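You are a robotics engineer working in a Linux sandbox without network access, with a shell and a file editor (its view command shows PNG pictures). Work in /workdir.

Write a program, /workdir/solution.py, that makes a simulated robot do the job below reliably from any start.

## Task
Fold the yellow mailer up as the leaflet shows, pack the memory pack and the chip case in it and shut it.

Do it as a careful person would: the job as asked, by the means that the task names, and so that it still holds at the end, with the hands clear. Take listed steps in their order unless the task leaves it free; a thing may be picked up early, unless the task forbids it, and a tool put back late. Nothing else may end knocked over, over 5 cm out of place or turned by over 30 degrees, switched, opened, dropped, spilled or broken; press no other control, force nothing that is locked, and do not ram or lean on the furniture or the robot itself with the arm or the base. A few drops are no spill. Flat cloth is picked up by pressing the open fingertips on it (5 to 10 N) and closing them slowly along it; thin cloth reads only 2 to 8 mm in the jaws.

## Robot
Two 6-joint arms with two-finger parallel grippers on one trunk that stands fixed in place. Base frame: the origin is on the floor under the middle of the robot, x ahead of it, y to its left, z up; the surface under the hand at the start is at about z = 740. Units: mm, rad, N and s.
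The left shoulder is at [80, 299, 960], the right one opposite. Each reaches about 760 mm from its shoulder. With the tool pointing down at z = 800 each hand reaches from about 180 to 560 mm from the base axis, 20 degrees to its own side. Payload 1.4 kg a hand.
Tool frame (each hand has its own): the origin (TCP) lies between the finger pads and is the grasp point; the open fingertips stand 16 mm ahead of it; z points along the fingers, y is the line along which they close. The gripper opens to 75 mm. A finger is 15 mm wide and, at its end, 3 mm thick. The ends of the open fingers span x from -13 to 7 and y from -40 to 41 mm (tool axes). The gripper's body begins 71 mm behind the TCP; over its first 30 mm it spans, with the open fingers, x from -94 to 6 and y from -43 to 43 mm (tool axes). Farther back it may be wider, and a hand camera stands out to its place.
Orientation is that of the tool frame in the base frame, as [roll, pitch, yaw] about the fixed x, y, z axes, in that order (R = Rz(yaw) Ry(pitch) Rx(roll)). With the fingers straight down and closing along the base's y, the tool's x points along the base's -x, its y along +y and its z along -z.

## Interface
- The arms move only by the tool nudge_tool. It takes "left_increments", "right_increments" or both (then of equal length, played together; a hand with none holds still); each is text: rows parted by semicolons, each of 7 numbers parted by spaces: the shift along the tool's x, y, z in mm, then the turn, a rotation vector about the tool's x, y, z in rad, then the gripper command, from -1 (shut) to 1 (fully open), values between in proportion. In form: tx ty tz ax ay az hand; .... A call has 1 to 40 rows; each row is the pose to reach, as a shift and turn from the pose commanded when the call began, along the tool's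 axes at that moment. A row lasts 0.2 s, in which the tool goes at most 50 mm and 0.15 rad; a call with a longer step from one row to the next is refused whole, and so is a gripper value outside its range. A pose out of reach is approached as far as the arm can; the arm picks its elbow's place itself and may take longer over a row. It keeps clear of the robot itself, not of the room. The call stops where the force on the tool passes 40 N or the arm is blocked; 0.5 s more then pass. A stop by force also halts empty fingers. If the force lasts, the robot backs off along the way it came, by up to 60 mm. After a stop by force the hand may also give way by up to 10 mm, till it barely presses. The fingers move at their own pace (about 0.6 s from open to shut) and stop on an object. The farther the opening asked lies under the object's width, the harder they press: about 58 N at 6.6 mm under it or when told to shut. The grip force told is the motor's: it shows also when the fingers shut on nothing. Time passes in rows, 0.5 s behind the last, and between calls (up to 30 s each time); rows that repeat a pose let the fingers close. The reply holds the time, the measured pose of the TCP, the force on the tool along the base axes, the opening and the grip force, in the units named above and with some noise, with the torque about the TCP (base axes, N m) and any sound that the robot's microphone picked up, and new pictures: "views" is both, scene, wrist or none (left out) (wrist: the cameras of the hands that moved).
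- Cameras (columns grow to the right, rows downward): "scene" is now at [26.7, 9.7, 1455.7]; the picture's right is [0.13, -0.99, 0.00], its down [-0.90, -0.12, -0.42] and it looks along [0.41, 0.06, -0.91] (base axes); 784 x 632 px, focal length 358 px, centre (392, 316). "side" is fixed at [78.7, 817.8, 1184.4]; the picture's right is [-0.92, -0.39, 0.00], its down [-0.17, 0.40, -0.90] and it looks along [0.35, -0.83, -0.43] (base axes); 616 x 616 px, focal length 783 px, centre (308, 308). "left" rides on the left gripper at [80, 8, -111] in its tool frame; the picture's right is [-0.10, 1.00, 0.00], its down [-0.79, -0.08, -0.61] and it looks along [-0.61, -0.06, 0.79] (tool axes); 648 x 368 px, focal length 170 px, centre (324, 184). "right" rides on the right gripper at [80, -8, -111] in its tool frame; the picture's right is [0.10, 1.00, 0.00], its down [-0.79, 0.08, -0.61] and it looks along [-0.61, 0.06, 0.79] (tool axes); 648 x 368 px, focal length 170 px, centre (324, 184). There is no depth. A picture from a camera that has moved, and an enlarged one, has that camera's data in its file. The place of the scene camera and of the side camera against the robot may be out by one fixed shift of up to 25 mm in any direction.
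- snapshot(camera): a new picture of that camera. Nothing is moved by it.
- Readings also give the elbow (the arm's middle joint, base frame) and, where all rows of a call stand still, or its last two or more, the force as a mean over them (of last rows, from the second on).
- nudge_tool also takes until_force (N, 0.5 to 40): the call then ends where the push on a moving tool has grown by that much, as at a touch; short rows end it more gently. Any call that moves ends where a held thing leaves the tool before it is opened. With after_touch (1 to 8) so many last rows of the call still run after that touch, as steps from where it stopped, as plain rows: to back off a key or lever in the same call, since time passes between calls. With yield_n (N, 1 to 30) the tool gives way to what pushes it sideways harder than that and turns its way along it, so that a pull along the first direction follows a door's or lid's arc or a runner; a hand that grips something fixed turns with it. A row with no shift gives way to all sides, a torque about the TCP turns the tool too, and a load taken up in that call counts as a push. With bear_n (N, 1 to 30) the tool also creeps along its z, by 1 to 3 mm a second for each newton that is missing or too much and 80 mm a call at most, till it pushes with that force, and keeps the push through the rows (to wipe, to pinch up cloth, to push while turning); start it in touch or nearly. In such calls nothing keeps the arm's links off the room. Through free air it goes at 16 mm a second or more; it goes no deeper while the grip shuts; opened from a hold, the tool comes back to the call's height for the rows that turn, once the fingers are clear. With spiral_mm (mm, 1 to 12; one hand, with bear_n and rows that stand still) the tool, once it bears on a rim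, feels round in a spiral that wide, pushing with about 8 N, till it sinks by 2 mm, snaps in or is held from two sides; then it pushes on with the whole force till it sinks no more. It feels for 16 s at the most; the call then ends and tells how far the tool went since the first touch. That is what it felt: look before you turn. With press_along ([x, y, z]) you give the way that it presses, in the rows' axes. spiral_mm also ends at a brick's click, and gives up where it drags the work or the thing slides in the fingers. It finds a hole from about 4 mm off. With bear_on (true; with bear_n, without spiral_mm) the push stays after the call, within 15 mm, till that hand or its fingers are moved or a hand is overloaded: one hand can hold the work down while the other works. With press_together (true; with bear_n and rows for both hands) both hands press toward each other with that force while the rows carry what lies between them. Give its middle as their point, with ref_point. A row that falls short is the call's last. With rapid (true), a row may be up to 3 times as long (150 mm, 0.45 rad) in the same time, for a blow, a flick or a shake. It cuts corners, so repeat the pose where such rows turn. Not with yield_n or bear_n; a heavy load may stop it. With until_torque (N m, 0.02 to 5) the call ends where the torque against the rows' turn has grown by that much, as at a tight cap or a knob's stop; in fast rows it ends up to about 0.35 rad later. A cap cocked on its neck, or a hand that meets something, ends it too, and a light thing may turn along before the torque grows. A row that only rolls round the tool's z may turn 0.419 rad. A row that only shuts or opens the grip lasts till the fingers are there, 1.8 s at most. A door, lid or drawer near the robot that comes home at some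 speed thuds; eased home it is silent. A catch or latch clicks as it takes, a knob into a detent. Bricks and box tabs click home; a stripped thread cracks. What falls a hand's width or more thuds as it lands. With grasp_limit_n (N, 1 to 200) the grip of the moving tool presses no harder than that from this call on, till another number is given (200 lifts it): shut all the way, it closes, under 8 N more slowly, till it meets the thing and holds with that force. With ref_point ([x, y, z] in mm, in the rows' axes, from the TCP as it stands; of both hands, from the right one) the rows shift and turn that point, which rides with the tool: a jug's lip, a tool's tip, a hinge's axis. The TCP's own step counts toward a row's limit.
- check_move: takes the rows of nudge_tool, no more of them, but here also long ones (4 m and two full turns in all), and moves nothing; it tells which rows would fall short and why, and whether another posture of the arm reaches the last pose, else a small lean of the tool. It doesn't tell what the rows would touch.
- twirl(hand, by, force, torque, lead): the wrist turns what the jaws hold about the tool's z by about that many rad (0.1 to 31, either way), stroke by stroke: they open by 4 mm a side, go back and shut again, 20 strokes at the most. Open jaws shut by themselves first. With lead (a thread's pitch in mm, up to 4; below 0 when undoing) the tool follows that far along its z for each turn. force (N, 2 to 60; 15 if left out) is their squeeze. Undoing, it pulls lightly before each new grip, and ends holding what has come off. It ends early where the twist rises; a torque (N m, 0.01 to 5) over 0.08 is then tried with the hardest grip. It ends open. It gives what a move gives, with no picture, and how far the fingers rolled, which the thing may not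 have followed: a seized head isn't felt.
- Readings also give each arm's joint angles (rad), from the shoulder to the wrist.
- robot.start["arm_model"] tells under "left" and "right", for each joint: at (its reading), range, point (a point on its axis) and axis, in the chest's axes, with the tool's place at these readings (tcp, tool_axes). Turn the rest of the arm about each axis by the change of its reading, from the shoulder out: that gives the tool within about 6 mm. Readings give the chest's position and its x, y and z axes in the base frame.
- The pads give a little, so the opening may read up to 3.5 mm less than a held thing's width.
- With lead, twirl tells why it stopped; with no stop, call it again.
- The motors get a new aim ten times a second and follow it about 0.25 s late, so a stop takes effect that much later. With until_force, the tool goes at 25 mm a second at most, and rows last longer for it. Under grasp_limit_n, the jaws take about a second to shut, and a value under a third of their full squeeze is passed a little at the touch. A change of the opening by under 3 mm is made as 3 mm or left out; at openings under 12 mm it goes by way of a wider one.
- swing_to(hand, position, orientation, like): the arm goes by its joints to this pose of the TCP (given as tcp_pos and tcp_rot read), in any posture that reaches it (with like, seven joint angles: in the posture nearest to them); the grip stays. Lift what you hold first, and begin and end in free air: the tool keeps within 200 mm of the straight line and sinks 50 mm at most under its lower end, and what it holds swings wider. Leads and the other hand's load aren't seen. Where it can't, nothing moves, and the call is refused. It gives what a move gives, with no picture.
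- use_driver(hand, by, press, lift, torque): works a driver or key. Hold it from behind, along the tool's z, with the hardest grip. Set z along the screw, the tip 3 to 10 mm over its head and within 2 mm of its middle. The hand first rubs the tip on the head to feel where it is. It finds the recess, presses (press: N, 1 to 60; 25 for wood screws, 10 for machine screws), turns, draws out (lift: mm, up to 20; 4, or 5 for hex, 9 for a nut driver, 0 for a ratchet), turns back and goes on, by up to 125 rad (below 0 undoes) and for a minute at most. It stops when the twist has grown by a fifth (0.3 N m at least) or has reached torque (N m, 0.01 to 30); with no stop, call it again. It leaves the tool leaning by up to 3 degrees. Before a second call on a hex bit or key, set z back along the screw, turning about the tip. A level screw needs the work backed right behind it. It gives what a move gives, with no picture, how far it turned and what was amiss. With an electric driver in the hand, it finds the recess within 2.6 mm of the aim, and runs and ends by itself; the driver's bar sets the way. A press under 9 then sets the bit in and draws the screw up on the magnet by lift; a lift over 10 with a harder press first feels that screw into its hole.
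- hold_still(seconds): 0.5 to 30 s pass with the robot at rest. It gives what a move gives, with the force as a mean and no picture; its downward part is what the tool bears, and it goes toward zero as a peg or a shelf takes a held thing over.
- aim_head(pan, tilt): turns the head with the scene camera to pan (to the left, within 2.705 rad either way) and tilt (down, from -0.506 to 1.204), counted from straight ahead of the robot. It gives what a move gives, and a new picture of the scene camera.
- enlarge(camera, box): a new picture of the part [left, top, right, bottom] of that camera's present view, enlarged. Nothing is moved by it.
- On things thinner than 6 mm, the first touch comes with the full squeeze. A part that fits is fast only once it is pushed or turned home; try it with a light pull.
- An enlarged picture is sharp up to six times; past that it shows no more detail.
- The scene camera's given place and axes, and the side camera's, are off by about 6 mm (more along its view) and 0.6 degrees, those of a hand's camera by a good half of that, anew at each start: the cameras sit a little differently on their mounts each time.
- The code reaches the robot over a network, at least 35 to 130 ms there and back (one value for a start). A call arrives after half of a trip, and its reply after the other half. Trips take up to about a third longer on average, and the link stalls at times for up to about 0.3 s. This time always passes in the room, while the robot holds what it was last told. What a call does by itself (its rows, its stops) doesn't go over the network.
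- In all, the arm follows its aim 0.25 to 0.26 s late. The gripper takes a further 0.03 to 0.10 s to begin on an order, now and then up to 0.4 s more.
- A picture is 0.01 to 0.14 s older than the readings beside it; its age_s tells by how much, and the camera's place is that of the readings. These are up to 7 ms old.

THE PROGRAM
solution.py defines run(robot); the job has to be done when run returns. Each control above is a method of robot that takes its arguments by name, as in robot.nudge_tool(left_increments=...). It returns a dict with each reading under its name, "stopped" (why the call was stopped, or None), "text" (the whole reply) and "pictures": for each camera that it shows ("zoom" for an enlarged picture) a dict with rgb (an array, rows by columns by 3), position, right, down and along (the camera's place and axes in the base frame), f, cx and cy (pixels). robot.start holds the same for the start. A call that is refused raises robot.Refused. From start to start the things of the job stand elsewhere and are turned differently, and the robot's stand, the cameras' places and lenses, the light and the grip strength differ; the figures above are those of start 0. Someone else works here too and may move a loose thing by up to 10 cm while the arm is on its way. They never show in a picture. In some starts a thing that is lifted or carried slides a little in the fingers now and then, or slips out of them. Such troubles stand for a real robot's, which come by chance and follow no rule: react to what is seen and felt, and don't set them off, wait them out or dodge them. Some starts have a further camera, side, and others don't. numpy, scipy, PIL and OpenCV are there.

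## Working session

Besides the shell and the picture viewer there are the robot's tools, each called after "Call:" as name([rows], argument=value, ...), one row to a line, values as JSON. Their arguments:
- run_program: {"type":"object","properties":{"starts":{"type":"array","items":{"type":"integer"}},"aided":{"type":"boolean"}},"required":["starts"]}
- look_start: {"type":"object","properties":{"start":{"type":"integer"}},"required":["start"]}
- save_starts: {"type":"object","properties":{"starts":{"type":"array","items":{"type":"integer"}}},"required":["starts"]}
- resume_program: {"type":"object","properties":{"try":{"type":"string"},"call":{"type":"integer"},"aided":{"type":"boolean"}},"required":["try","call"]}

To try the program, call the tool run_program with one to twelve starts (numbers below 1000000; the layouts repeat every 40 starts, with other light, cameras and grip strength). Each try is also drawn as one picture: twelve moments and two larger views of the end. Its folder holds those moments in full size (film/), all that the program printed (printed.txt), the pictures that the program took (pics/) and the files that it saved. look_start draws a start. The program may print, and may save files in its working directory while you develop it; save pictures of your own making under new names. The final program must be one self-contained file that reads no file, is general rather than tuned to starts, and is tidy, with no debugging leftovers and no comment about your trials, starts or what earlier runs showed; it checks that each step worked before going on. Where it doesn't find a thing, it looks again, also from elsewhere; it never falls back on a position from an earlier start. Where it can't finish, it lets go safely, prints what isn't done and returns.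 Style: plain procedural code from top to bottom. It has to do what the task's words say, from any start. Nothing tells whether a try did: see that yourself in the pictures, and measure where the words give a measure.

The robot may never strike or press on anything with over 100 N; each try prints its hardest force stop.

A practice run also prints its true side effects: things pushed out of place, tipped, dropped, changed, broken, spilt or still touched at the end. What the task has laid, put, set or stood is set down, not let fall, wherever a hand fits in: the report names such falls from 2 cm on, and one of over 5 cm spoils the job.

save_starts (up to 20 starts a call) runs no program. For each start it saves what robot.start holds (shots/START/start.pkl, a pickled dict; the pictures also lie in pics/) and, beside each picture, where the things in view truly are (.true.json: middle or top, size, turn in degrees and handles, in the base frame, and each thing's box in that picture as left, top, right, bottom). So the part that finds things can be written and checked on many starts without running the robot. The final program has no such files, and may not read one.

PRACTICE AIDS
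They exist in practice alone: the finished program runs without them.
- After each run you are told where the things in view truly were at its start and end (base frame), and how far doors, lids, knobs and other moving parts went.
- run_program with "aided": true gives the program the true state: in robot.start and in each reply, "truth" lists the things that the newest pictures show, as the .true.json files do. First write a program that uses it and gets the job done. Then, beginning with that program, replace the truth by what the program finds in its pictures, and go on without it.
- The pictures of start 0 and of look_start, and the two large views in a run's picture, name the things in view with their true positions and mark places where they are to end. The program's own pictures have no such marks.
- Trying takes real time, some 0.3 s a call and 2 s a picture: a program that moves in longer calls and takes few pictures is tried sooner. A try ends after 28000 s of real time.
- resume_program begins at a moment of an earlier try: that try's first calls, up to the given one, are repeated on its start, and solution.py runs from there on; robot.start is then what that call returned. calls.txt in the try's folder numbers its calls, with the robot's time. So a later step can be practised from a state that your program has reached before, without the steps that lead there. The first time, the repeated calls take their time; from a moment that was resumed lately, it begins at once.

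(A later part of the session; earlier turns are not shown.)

View /tmp/m.png

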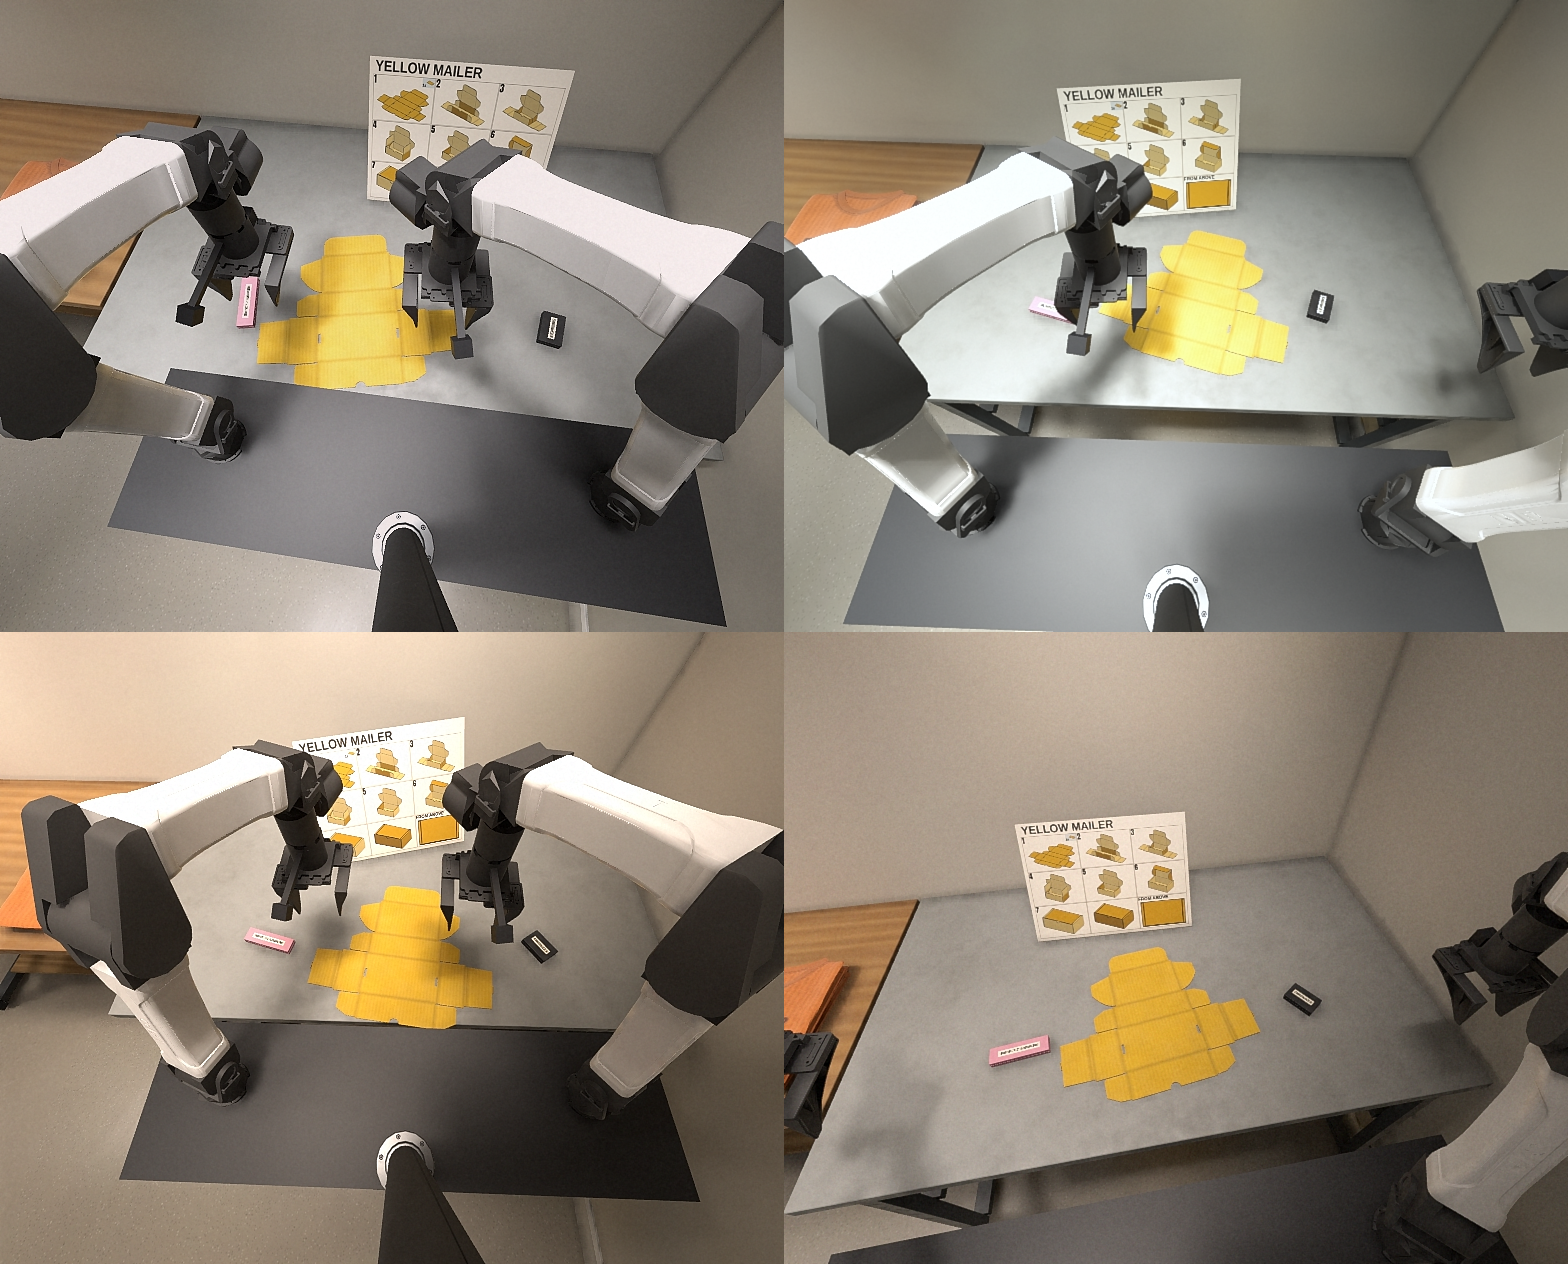

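```bash
cd /workdir; python3 -c "import mujoco; print(mujoco.__version__)"; cat > solution.py <<'E'
def run(robot):
    r=robot.enlarge(camera="scene", box=[220,170,420,320])
    print(r["text"])
    print(r["pictures"]["zoom"]["rgb"].shape)
    for b in ([230,195,320,260],[290,190,380,255],[330,185,420,250],[235,230,325,295],[300,225,390,290],[240,260,330,320],[300,255,400,315],[260,300,490,480],[260,380,380,480],[370,350,490,460],[300,305,420,395]):
        robot.enlarge(camera="scene", box=b)
    robot.snapshot(camera="side")
E
```

```text
3.10.0
```

Call:
run_program(starts=[3], aided=true)

```text
start 3: the program ran to its end; ended at 1 s after 13 calls; force stops 0; side effects: none; picture: runs/003_start3/film.png
truly, at the start (base frame, mm): yellow mailer middle [456.0, -36.0, 741.0], turned -83.0 degrees; memory pack middle [476.0, 263.0, 748.0], turned 97.0 degrees; yellow mailer inside top [460.0, -35.0, 743.0], turned -83.0 degrees; chip case middle [499.0, -374.0, 748.0], turned 36.0 degrees; yellow mailer left inner wall middle [434.0, 148.0, 741.0], turned to -0.0 degrees (shut 90.0, open 0.0); yellow mailer right inner wall middle [479.0, -220.0, 741.0], turned to -0.0 degrees (shut 90.0, open 0.0)
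truly, at the end (base frame, mm): yellow mailer middle [456.0, -36.0, 741.0], turned -83.0 degrees; memory pack middle [476.0, 263.0, 748.0], turned 97.0 degrees; yellow mailer inside top [460.0, -35.0, 743.0], turned -83.0 degrees; chip case middle [499.0, -374.0, 748.0], turned 36.0 degrees; yellow mailer left inner wall middle [434.0, 148.0, 741.0], turned to -0.0 degrees (shut 90.0, open 0.0); yellow mailer right inner wall middle [479.0, -220.0, 741.0], turned to -0.0 degrees (shut 90.0, open 0.0)
truly, parts that move: yellow mailer left inner wall turns from 90 (shut) to 0 (open) degrees: -0 at the start, -0 to -0 on the way, -0 at the end; yellow mailer right inner wall turns from 90 (shut) to 0 (open) degrees: -0 at the start, -0 to -0 on the way, -0 at the end
3.92 times; it has an f, cx and cy of its own
(632, 784, 3)
```

```bash
cd /workdir; ls -R runs | head -60; cat runs/003_start3/printed.txt runs/003_start3/calls.txt; cat runs/003_start3/pics/*001*.json
```

```text
runs:
003_start3

runs/003_start3:
calls.txt
film
film.png
pics
printed.txt
solution.py

runs/003_start3/film:
00_0s.png
01_0s.png
02_0s.png
03_0s.png
04_0s.png
05_0s.png
06_1s.png
07_1s.png
08_1s.png
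09_1s.png
10_1s.png
11_1s.png

runs/003_start3/pics:
000_left.json
000_left.png
000_right.json
000_right.png
000_scene.json
000_scene.png
000_side.json
000_side.png
001_zoom.json
001_zoom.png
002_zoom.json
002_zoom.png
003_zoom.json
003_zoom.png
004_zoom.json
004_zoom.png
005_zoom.json
005_zoom.png
006_zoom.json
006_zoom.png
007_zoom.json
007_zoom.png
008_zoom.json
008_zoom.png
009_zoom.json
009_zoom.png
010_zoom.json
010_zoom.png
011_zoom.json
011_zoom.png
012_zoom.json
012_zoom.png
013_side.json
013_side.png
3.92 times; it has an f, cx and cy of its own
(632, 784, 3)
1 0.1 s enlarge
2 0.2 s enlarge
3 0.3 s enlarge
4 0.4 s enlarge
5 0.5 s enlarge
6 0.5 s enlarge
7 0.6 s enlarge
8 0.7 s enlarge
9 0.8 s enlarge
10 0.8 s enlarge
11 0.9 s enlarge
12 1.0 s enlarge
13 1.1 s snapshot
{"position": [51.1, -16.0, 1480.5], "right": [-0.1628, -0.9867, 0.0], "down": [-0.7424, 0.1225, -0.6587], "along": [0.6499, -0.1072, -0.7524], "f": 1454.1, "cx": 674.2, "cy": 594.3, "age_s": 0.029}
```

View /workdir/runs/003_start3/pics/001_zoom.png

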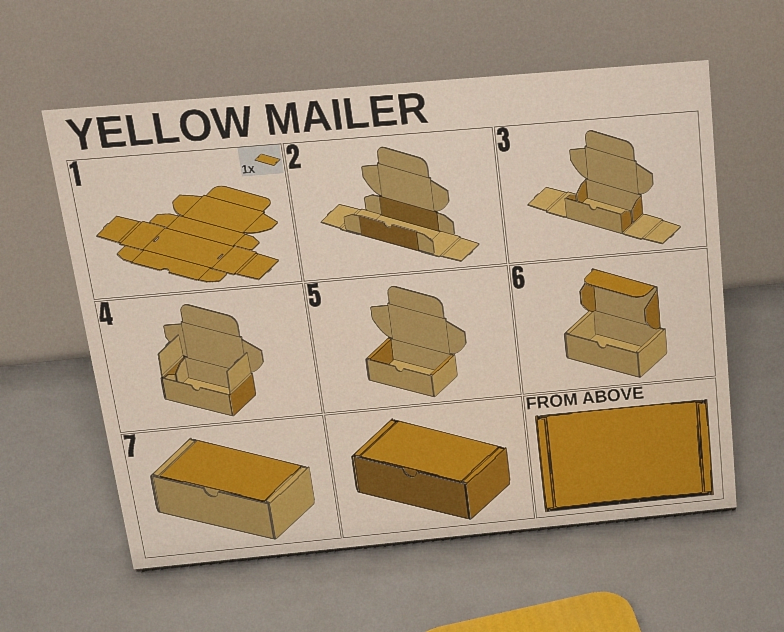

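View /workdir/runs/003_start3/pics/002_zoom.png

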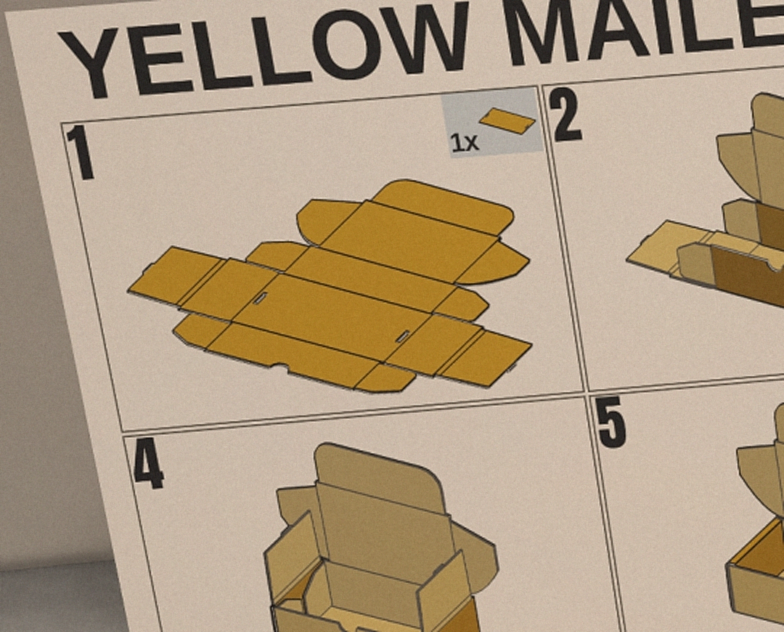

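View /workdir/runs/003_start3/pics/009_zoom.png

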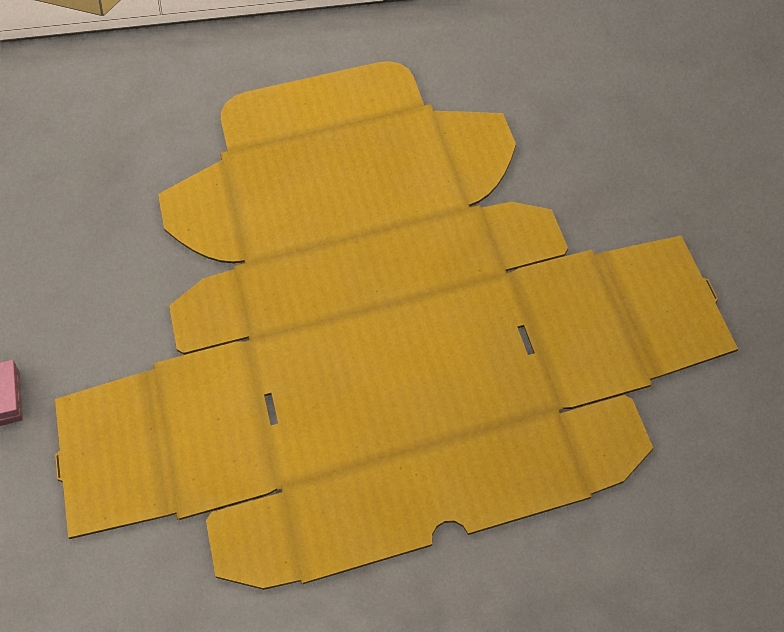

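```bash
cd /workdir; python3 - <<'E'
from PIL import Image
W=Image.new('RGB',(784*2,632*2))
for i,s in enumerate([3,4,6,7]):
    W.paste(Image.open(f'runs/003_start3/pics/{s:03d}_zoom.png'),((i%2)*784,(i//2)*632))
W.save('/tmp/m.png')
E
```

```text
(no output)
```

View /tmp/m.png

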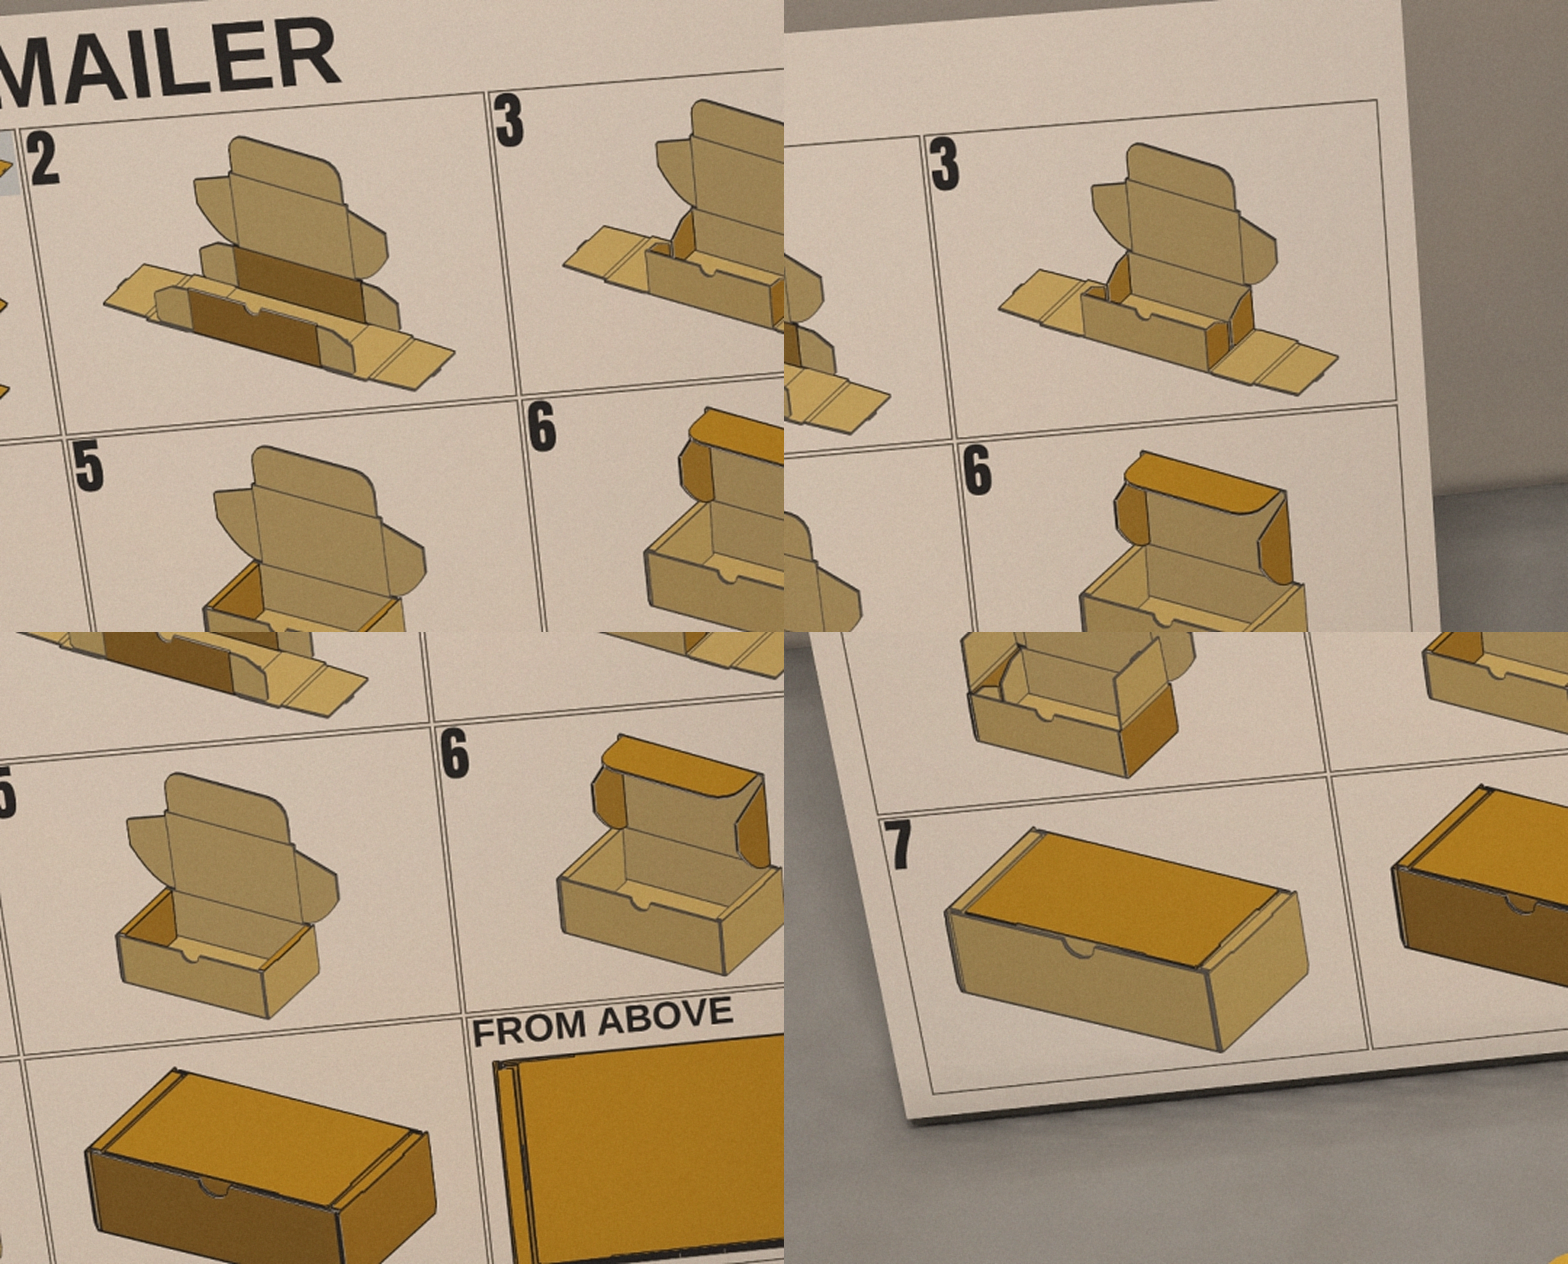

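View /workdir/runs/003_start3/film.png

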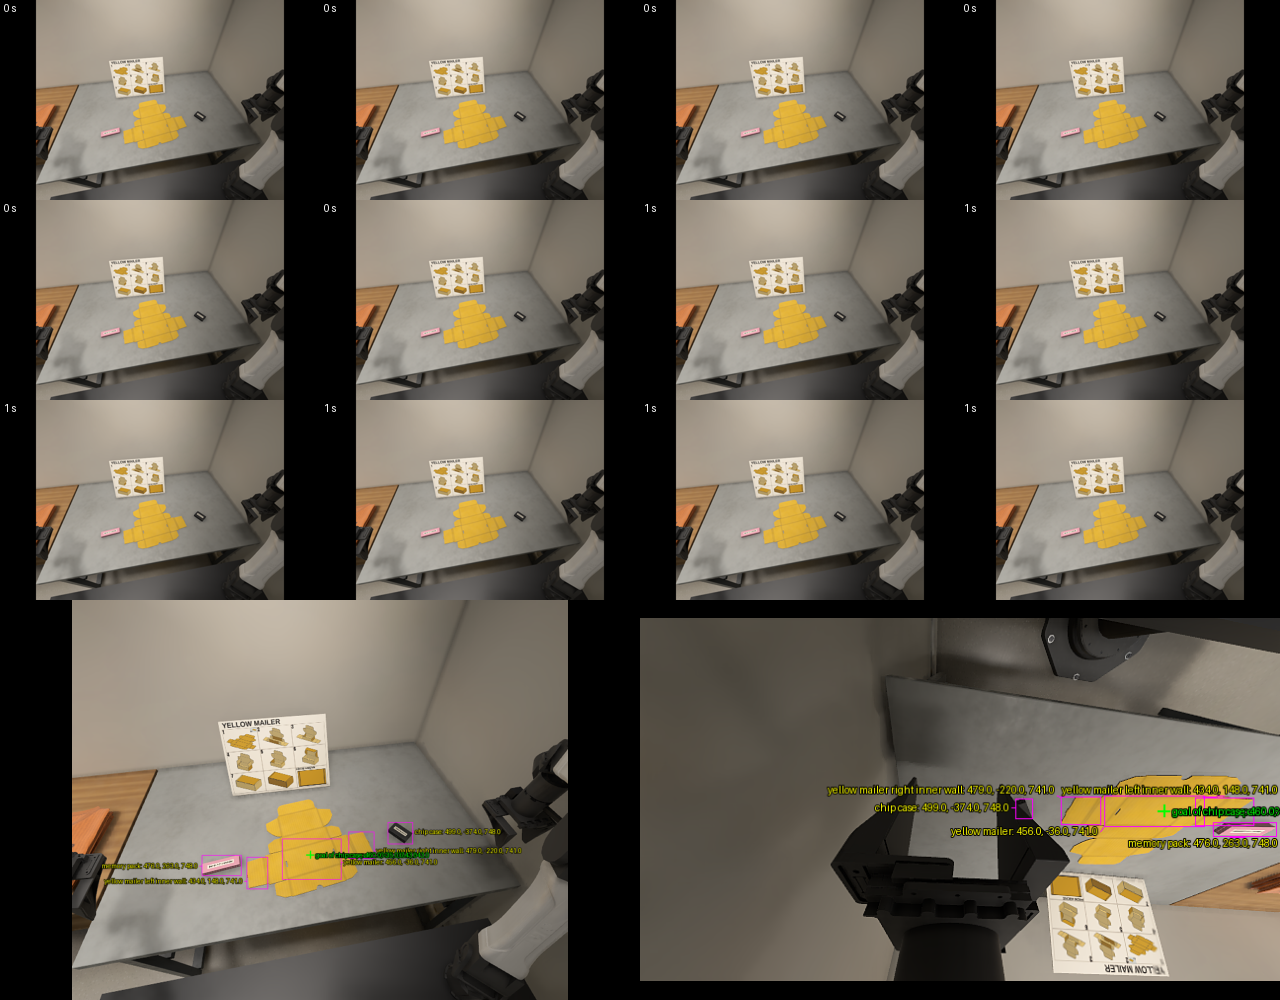

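```bash
cd /workdir; cat > /tmp/a.py <<'E'
import json,glob,pickle,numpy as np,collections
acc=collections.defaultdict(list)
for s in range(40):
    th={}
    for f in glob.glob(f'shots/{s}/pics/*.true.json'):
        for t in json.load(open(f))['things']: th[t['name']]=t
    m=th['yellow mailer']; c=np.array(m['centre']); a=np.radians(m['yaw'])
    if 'yellow mailer left inner wall' in th and 'yellow mailer right inner wall' in th:
        d=np.array(th['yellow mailer right inner wall']['centre'])-th['yellow mailer left inner wall']['centre']; a=np.arctan2(d[1],d[0])
    R=np.array([[np.cos(a),-np.sin(a),0],[np.sin(a),np.cos(a),0],[0,0,1]])
    print(s,len(th),end='; ')
    for n,t in th.items():
        if 'pivot' in t:
            acc[n].append(np.r_[R.T@(t['centre']-c),R.T@(t['pivot']-c),R.T@t['axis'],R.T@(t.get('handles',[c])[0]-c),t['shut_open']])
print()
np.set_printoptions(precision=1,suppress=True,linewidth=200)
for n,v in sorted(acc.items()): print(n.ljust(36),len(v),np.mean(v,0))
E
python3 /tmp/a.py
cat > /tmp/b.py <<'E'
import json,numpy as np,cv2
j=json.load(open('runs/003_start3/pics/009_zoom.json')); im=cv2.imread('runs/003_start3/pics/009_zoom.png')
c=np.array([456,-36,743.]);a=np.radians(-83)
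R=np.array([[np.cos(a),-np.sin(a),0],[np.sin(a),np.cos(a),0],[0,0,1]])
S=3
u,v=np.meshgrid(np.arange(-230*S,230*S)/S,np.arange(280*S,-130*S,-1)/S)
P=np.stack([u,v,0*u],-1)@R.T+c-j['position']
z=P@j['along'];x=P@j['right']/z*j['f']+j['cx'];y=P@j['down']/z*j['f']+j['cy']
o=cv2.remap(im,x.astype('f4'),y.astype('f4'),cv2.INTER_CUBIC)
for k in range(-220,230,20):
    cv2.line(o,((k+230)*S,0),((k+230)*S,10),(255,255,255));cv2.putText(o,str(k),((k+230)*S-12,24),0,.4,(255,255,255))
for k in range(-120,280,20):
    cv2.line(o,(0,(280-k)*S),(10,(280-k)*S),(255,255,255));cv2.putText(o,str(k),(12,(280-k)*S+4),0,.4,(255,255,255))
cv2.imwrite('/tmp/m.png',o)
E
python3 /tmp/b.py
```

```text
0 16; 1 16; 2 16; 3 6; 4 16; 5 7; 6 16; 7 16; 8 5; 9 16; 10 16; 11 16; 12 16; 13 16; 14 16; 15 16; 16 16; 17 7; 18 16; 19 16; 20 16; 21 16; 22 16; 23 16; 24 16; 25 16; 26 16; 27 16; 28 16; 29 16; 30 9; 31 16; 32 16; 33 16; 34 16; 35 16; 36 16; 37 16; 38 16; 39 16; 
yellow mailer back wall              33 [ 0.  81.2  0.   0.1 51.6  0.   1.  -0.   0.   0.   0.   0.  90.   0. ]
yellow mailer front wall             34 [ -0.  -80.7   0.   -0.1 -51.4   0.   -1.    0.    0.    0.    0.    0.   90.    0. ]
yellow mailer left back ear          30 [-109.8   79.8    0.   -87.3   81.9    0.     0.     1.     0.  -126.8   75.9    0.    90.     0. ]
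yellow mailer left front ear         34 [-109.9  -79.5    0.   -87.4  -81.7    0.     0.     1.     0.  -126.8  -75.7    0.    90.     0. ]
yellow mailer left inner wall        34 [-185.3    0.2    0.  -156.5    0.2    0.     0.     1.     0.  -206.7    0.1    0.    90.     0. ]
yellow mailer left lid wing          15 [-100.7  160.9    0.   -79.1  159.     0.     0.     1.     0.  -121.1  171.1    0.    90.     0. ]
yellow mailer left outer wall        35 [-120.5    0.1    0.   -90.8    0.1    0.     0.     1.     0.     0.     0.     0.    90.     0. ]
yellow mailer left wall top          32 [-153.4    0.1    0.  -149.7   -0.     0.     0.     1.     0.     0.     0.     0.    90.     0. ]
yellow mailer lid                    16 [  0.1 160.5   0.    0.1 110.6   0.    1.   -0.    0.    0.    0.    0.   90.    0. ]
yellow mailer right back ear         28 [110.   79.6   0.   87.5  81.7   0.   -0.   -1.    0.  127.   75.7   0.   90.    0. ]
yellow mailer right front ear        36 [110.  -79.7   0.   87.5 -81.7   0.   -0.   -1.    0.  126.9 -75.8   0.   90.    0. ]
yellow mailer right inner wall       29 [185.3   0.1   0.  156.6   0.    0.    0.   -1.    0.  206.7   0.1   0.   90.    0. ]
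yellow mailer right lid wing         9 [101.  160.9   0.   79.3 159.    0.    0.   -1.    0.  121.3 171.1   0.   90.    0. ]
yellow mailer right outer wall       35 [120.5  -0.    0.   90.9  -0.    0.   -0.   -1.    0.    0.    0.    0.   90.    0. ]
yellow mailer right wall top         30 [153.5  -0.    0.  149.8  -0.1   0.   -0.   -1.    0.    0.    0.    0.   90.    0. ]
yellow mailer tuck flap              4 [  0.5 236.3   0.    0.2 210.4   0.    1.   -0.    0.    0.4 254.4   0.   90.    0. ]
```

View /tmp/m.png

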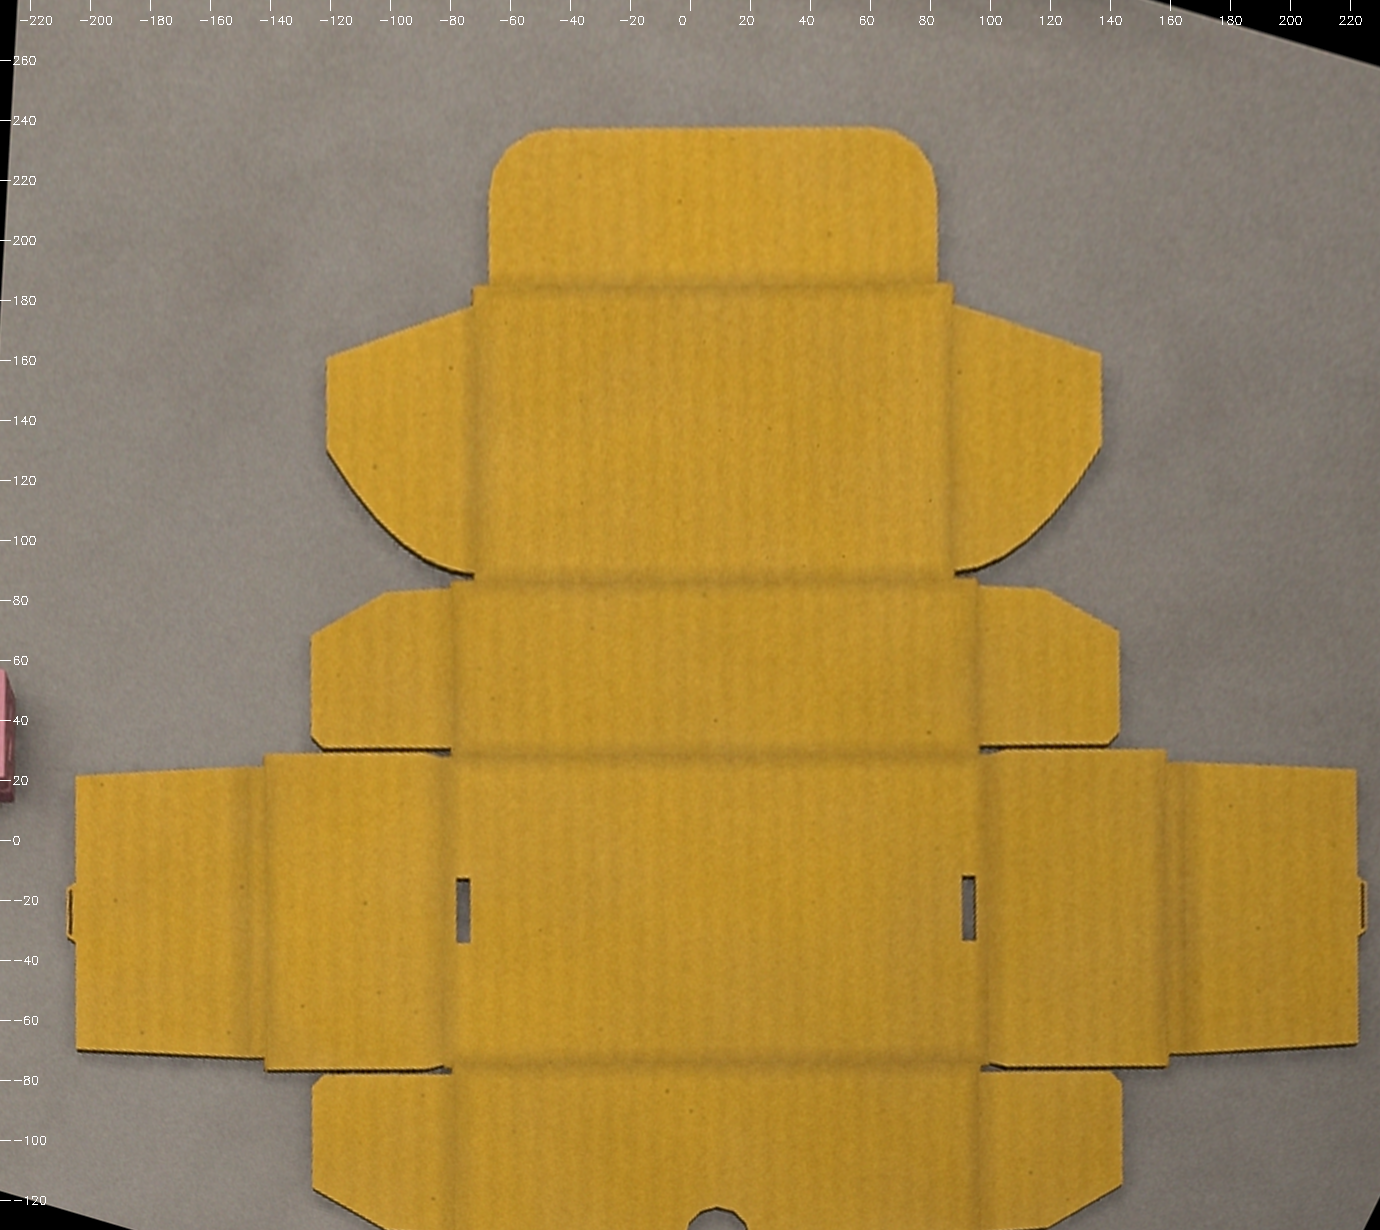

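```bash
mkdir -p /workdir/dev; cd /workdir; cat > dev/e1.py <<'E'
import numpy as np, pickle, time, os
from scipy.spatial.transform import Rotation as Rot
def pose(p,R):
    T=np.eye(4);T[:3,:3]=R;T[:3,3]=p;return T
def read(r,h): return pose(r[h+'_tcp_pos'],Rot.from_euler('xyz',r[h+'_tcp_rot']).as_matrix())
DOWN=np.diag([-1.,1,-1])
def rz(a): return Rot.from_euler('z',a,degrees=True).as_matrix()
def ry(a): return Rot.from_euler('y',a,degrees=True).as_matrix()
def rx(a): return Rot.from_euler('x',a,degrees=True).as_matrix()
def run(robot):
    print(os.getcwd(), os.path.exists('/workdir/dev'))
    log=[]
    r=robot.start
    cmd={h:read(r,h) for h in('left','right')}
    def go(tg,g=-1,views='none',step=30,hold=2):
        D={h:np.linalg.inv(cmd[h])@T for h,T in tg.items()}
        n=max(int(max(np.linalg.norm(d[:3,3])/step,np.linalg.norm(Rot.from_matrix(d[:3,:3]).as_rotvec())/.12))+1 for d in D.values())
        kw={}
        for h,d in D.items():
            v=np.r_[d[:3,3],Rot.from_matrix(d[:3,:3]).as_rotvec()]
            kw[h+'_increments']=';'.join(' '.join('%.4f'%x for x in v*min(1,(i+1)/n))+' %g'%g for i in range(n+hold))
        t=time.time()
        r=robot.nudge_tool(views=views,**kw)
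        for h in tg:
            cmd[h]=tg[h]; M=read(r,h)
            print(h,np.round(tg[h][:3,3]),'err',np.round(M[:3,3]-tg[h][:3,3],1),np.round(np.degrees(Rot.from_matrix(M[:3,:3]@tg[h][:3,:3].T).as_rotvec()),1),r[h+'_contact_force'],r[h+'_joint angles'],r['stopped'],'clock',r['clock'],'rt %.1f'%(time.time()-t))
        log.append((dict(cmd),r))
        return r
    r=go({'left':pose([380,250,900],DOWN),'right':pose([380,-250,900],DOWN)},views='both')
    print(r['text'])
    for h,s in(('left',1),('right',-1)):
        for p,R in [([420,60,860],DOWN),([420,60,800],DOWN),([420,65,800],DOWN),([420,70,800],DOWN),([420,65,800],DOWN),([420,60,800],DOWN),([420,60,805],DOWN),([420,60,810],DOWN),([420,60,805],DOWN),([420,60,800],DOWN),
                   ([425,60,800],DOWN),([430,60,800],DOWN),([425,60,800],DOWN),([420,60,800],DOWN)]:
            go({h:pose(np.array(p)*[1,s,1],R)})
        for p,R in [([420,30,860],DOWN),([450,30,860],rz(-60*s)@DOWN),([450,80,830],rz(-90*s)@ry(-30)@DOWN),([450,30,860],rz(40*s)@DOWN),([420,0,840],ry(-30)@DOWN),([560,0,860],DOWN),([340,0,860],ry(15)@DOWN),([420,80,860],rx(-30*s)@DOWN),([420,-60,860],rz(-120*s)@DOWN)]:
            go({h:pose(np.array(p)*[1,s,1],R)},views='both')
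        go({h:pose([380,330*s,900],DOWN)})
    pickle.dump(log,open('log.pkl','wb'))
E
cp dev/e1.py solution.py
```

```text
(no output)
```

Call:
run_program(starts=[3], aided=true)

```text
start 3: the program ran to its end; ended at 98 s after 49 calls; force stops 0; side effects: none; picture: runs/004_start3/film.png
truly, at the start (base frame, mm): yellow mailer middle [456.0, -36.0, 741.0], turned -83.0 degrees; memory pack middle [476.0, 263.0, 748.0], turned 97.0 degrees; yellow mailer inside top [460.0, -35.0, 743.0], turned -83.0 degrees; chip case middle [499.0, -374.0, 748.0], turned 36.0 degrees; yellow mailer left inner wall middle [434.0, 148.0, 741.0], turned to -0.0 degrees (shut 90.0, open 0.0); yellow mailer right inner wall middle [479.0, -220.0, 741.0], turned to -0.0 degrees (shut 90.0, open 0.0)
truly, at the end (base frame, mm): yellow mailer middle [456.0, -36.0, 741.0], turned -83.0 degrees; memory pack middle [476.0, 263.0, 748.0], turned 97.0 degrees; yellow mailer inside top [460.0, -35.0, 743.0], turned -83.0 degrees; chip case middle [499.0, -374.0, 748.0], turned 36.0 degrees; yellow mailer right front ear middle [391.0, -155.0, 741.0], turned to -0.0 degrees (shut 90.0, open 0.0); yellow mailer right inner wall middle [479.0, -220.0, 741.0], turned to -0.0 degrees (shut 90.0, open 0.0); yellow mailer right wall top middle [475.0, -188.0, 741.0], turned to -0.0 degrees (shut 90.0, open 0.0); yellow mailer left inner wall middle [434.0, 148.0, 741.0], turned to -0.0 degrees (shut 90.0, open 0.0); yellow mailer right outer wall middle [471.0, -155.0, 741.0], turned to -0.0 degrees (shut 90.0, open 0.0); yellow mailer left wall top middle [438.0, 117.0, 741.0], turned to -0.0 degrees (shut 90.0, open 0.0); yellow mailer left front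 ear middle [364.0, 64.0, 741.0], turned to -0.0 degrees (shut 90.0, open 0.0); yellow mailer left outer wall middle [442.0, 84.0, 741.0], turned to -0.0 degrees (shut 90.0, open 0.0); yellow mailer front wall middle [376.0, -46.0, 741.0], turned to 0.0 degrees (shut 90.0, open 0.0); yellow mailer right back ear middle [549.0, -135.0, 741.0], turned to 0.0 degrees (shut 90.0, open 0.0); yellow mailer left back ear middle [522.0, 83.0, 741.0], turned to 0.0 degrees (shut 90.0, open 0.0); yellow mailer back wall middle [537.0, -26.0, 741.0], turned to -0.0 degrees (shut 90.0, open 0.0)
truly, parts that move: yellow mailer left inner wall turns from 90 (shut) to 0 (open) degrees: -0 at the start, -0 to -0 on the way, -0 at the end; yellow mailer right inner wall turns from 90 (shut) to 0 (open) degrees: -0 at the start, -0 to -0 on the way, -0 at the end; yellow mailer right front ear turns from 90 (shut) to 0 (open) degrees: -0 at the start, -0 to -0 on the way, -0 at the end; yellow mailer right wall top turns from 90 (shut) to 0 (open) degrees: -0 at the start, -0 to -0 on the way, -0 at the end; yellow mailer right outer wall turns from 90 (shut) to 0 (open) degrees: -0 at the start, -0 to -0 on the way, -0 at the end; yellow mailer left wall top turns from 90 (shut) to 0 (open) degrees: -0 at the start, -0 to -0 on the way, -0 at the end; yellow mailer left outer wall turns from 90 (shut) to 0 (open) degrees: -0 at the start, -0 to -0 on the way, -0 at the end; yellow mailer left front ear turns from 90 (shut) to 0 (open) degrees: -0 at the start, -0 to -0 on the way, -0 at the end
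-4.6, -0.7] [0.531, 0.904, 0.0, 1.211, 1.03, 1.562, 0.527] None clock 61.9 rt 0.9
right [420. -60. 805.] err [-1.7 -2.2  2.3] [0.3 0.4 0.3] [-4.9, -3.5, 0.0] [0.531, 0.904, 0.0, 1.211, 1.028, 1.562, 0.527] None clock 63.0 rt 0.8
right [420. -60. 800.] err [-1.6 -1.9  7.1] [0.4 0.3 0.3] [-2.7, -2.6, 0.5] [0.532, 0.904, 0.0, 1.213, 1.026, 1.562, 0.527] None clock 64.2 rt 0.9
right [425. -60. 800.] err [-2.8 -0.7  7.8] [ 0.6 -0.1  0.2] [-9.7, -6.4, 0.1] [0.529, 0.911, 0.0, 1.194, 1.028, 1.562, 0.527] None clock 65.4 rt 0.8
right [430. -60. 800.] err [-1.   1.9  6.9] [ 0.9 -0.6 -0. ] [-10.3, -5.5, 0.0] [0.527, 0.932, 0.0, 1.159, 1.033, 1.562, 0.527] None clock 66.5 rt 0.7
right [425. -60. 800.] err [3.4 3.3 6.9] [ 0.9 -0.7  0.2] [2.2, 1.2, 1.8] [0.531, 0.932, 0.0, 1.161, 1.031, 1.562, 0.527] None clock 67.7 rt 0.7
right [420. -60. 800.] err [-0.3 -1.2  0.9] [0.1 0.7 0.3] [5.4, 2.7, 0.2] [0.532, 0.93, 0.0, 1.192, 1.03, 1.562, 0.527] None clock 68.9 rt 0.8
right [420. -30. 860.] err [-0.3 -1.4  0.6] [0.5 0.  0.4] [-8.3, -4.7, -1.0] [0.585, 0.934, 0.0, 0.941, 1.262, 1.564, 0.578] None clock 70.5 rt 1.7
right [450. -30. 860.] err [2.3 0.2 6.9] [ 1.  -0.7 -1.4] [-9.0, -8.6, -1.7] [0.635, 1.178, 0.0, 0.445, 1.497, 1.564, -0.386] None clock 73.3 rt 2.6
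right [450. -80. 830.] err [ -3.5  -2.3 -10.5] [-1.5  1.9 -0.6] [8.6, 4.0, -1.4] [0.424, 0.681, 0.0, 1.566, 0.698, 1.11, -1.079] None clock 75.7 rt 2.3
right [450. -30. 860.] err [ 2.6 -1.3  7.2] [ 0.9 -0.6  0.6] [-11.3, -7.2, -1.6] [0.511, 0.942, 0.0, 0.901, 1.283, 1.562, 1.199] None clock 80.7 rt 3.3
right [420.   0. 840.] err [ -3.3  -1.2 -11.1] [-0.3  2.1 -0.9] [7.2, 6.4, -0.9] [0.757, 0.656, 0.0, 1.576, 0.552, 1.909, 0.71] None clock 83.3 rt 2.2
right [560.   0. 860.] err [-49.9   5.4  -4.1] [  1.3 -17.4  -1.8] [-5.2, -3.8, -0.7] [0.597, 1.223, 0.0, 0.391, 1.264, 1.724, 0.607] None clock 84.6 rt 1.6
right [340.   0. 860.] err [-62.9  -8.1 -69.6] [ -1.9 -12.7   1.1] [4.9, 4.7, -1.4] [0.84, 0.702, 0.0, 1.665, 0.827, 1.566, 0.826] None clock 87.2 rt 2.3
right [420. -80. 860.] err [-61.8  -3.9 -49.8] [ -1.4 -12.3  -1.1] [5.9, 2.6, -2.0] [0.415, 0.407, 0.0, 2.159, 0.169, 1.204, 0.452] None clock 89.2 rt 2.1
right [420.  60. 860.] err [-61.3  -0.4 -39.1] [  1.4 -13.6  -1.2] [-4.3, -8.1, -0.6] [1.026, 0.826, 0.0, 1.339, 0.834, 1.761, -1.061] None clock 93.8 rt 3.5
right [ 380. -330.  900.] err [-63.6  -1.2 -53.3] [ -0.9 -14.1   0.9] [3.8, -0.2, -0.8] [-0.11, 0.03, 0.0, 2.339, 0.527, 1.557, -0.122] None clock 98.4 rt 2.4
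```

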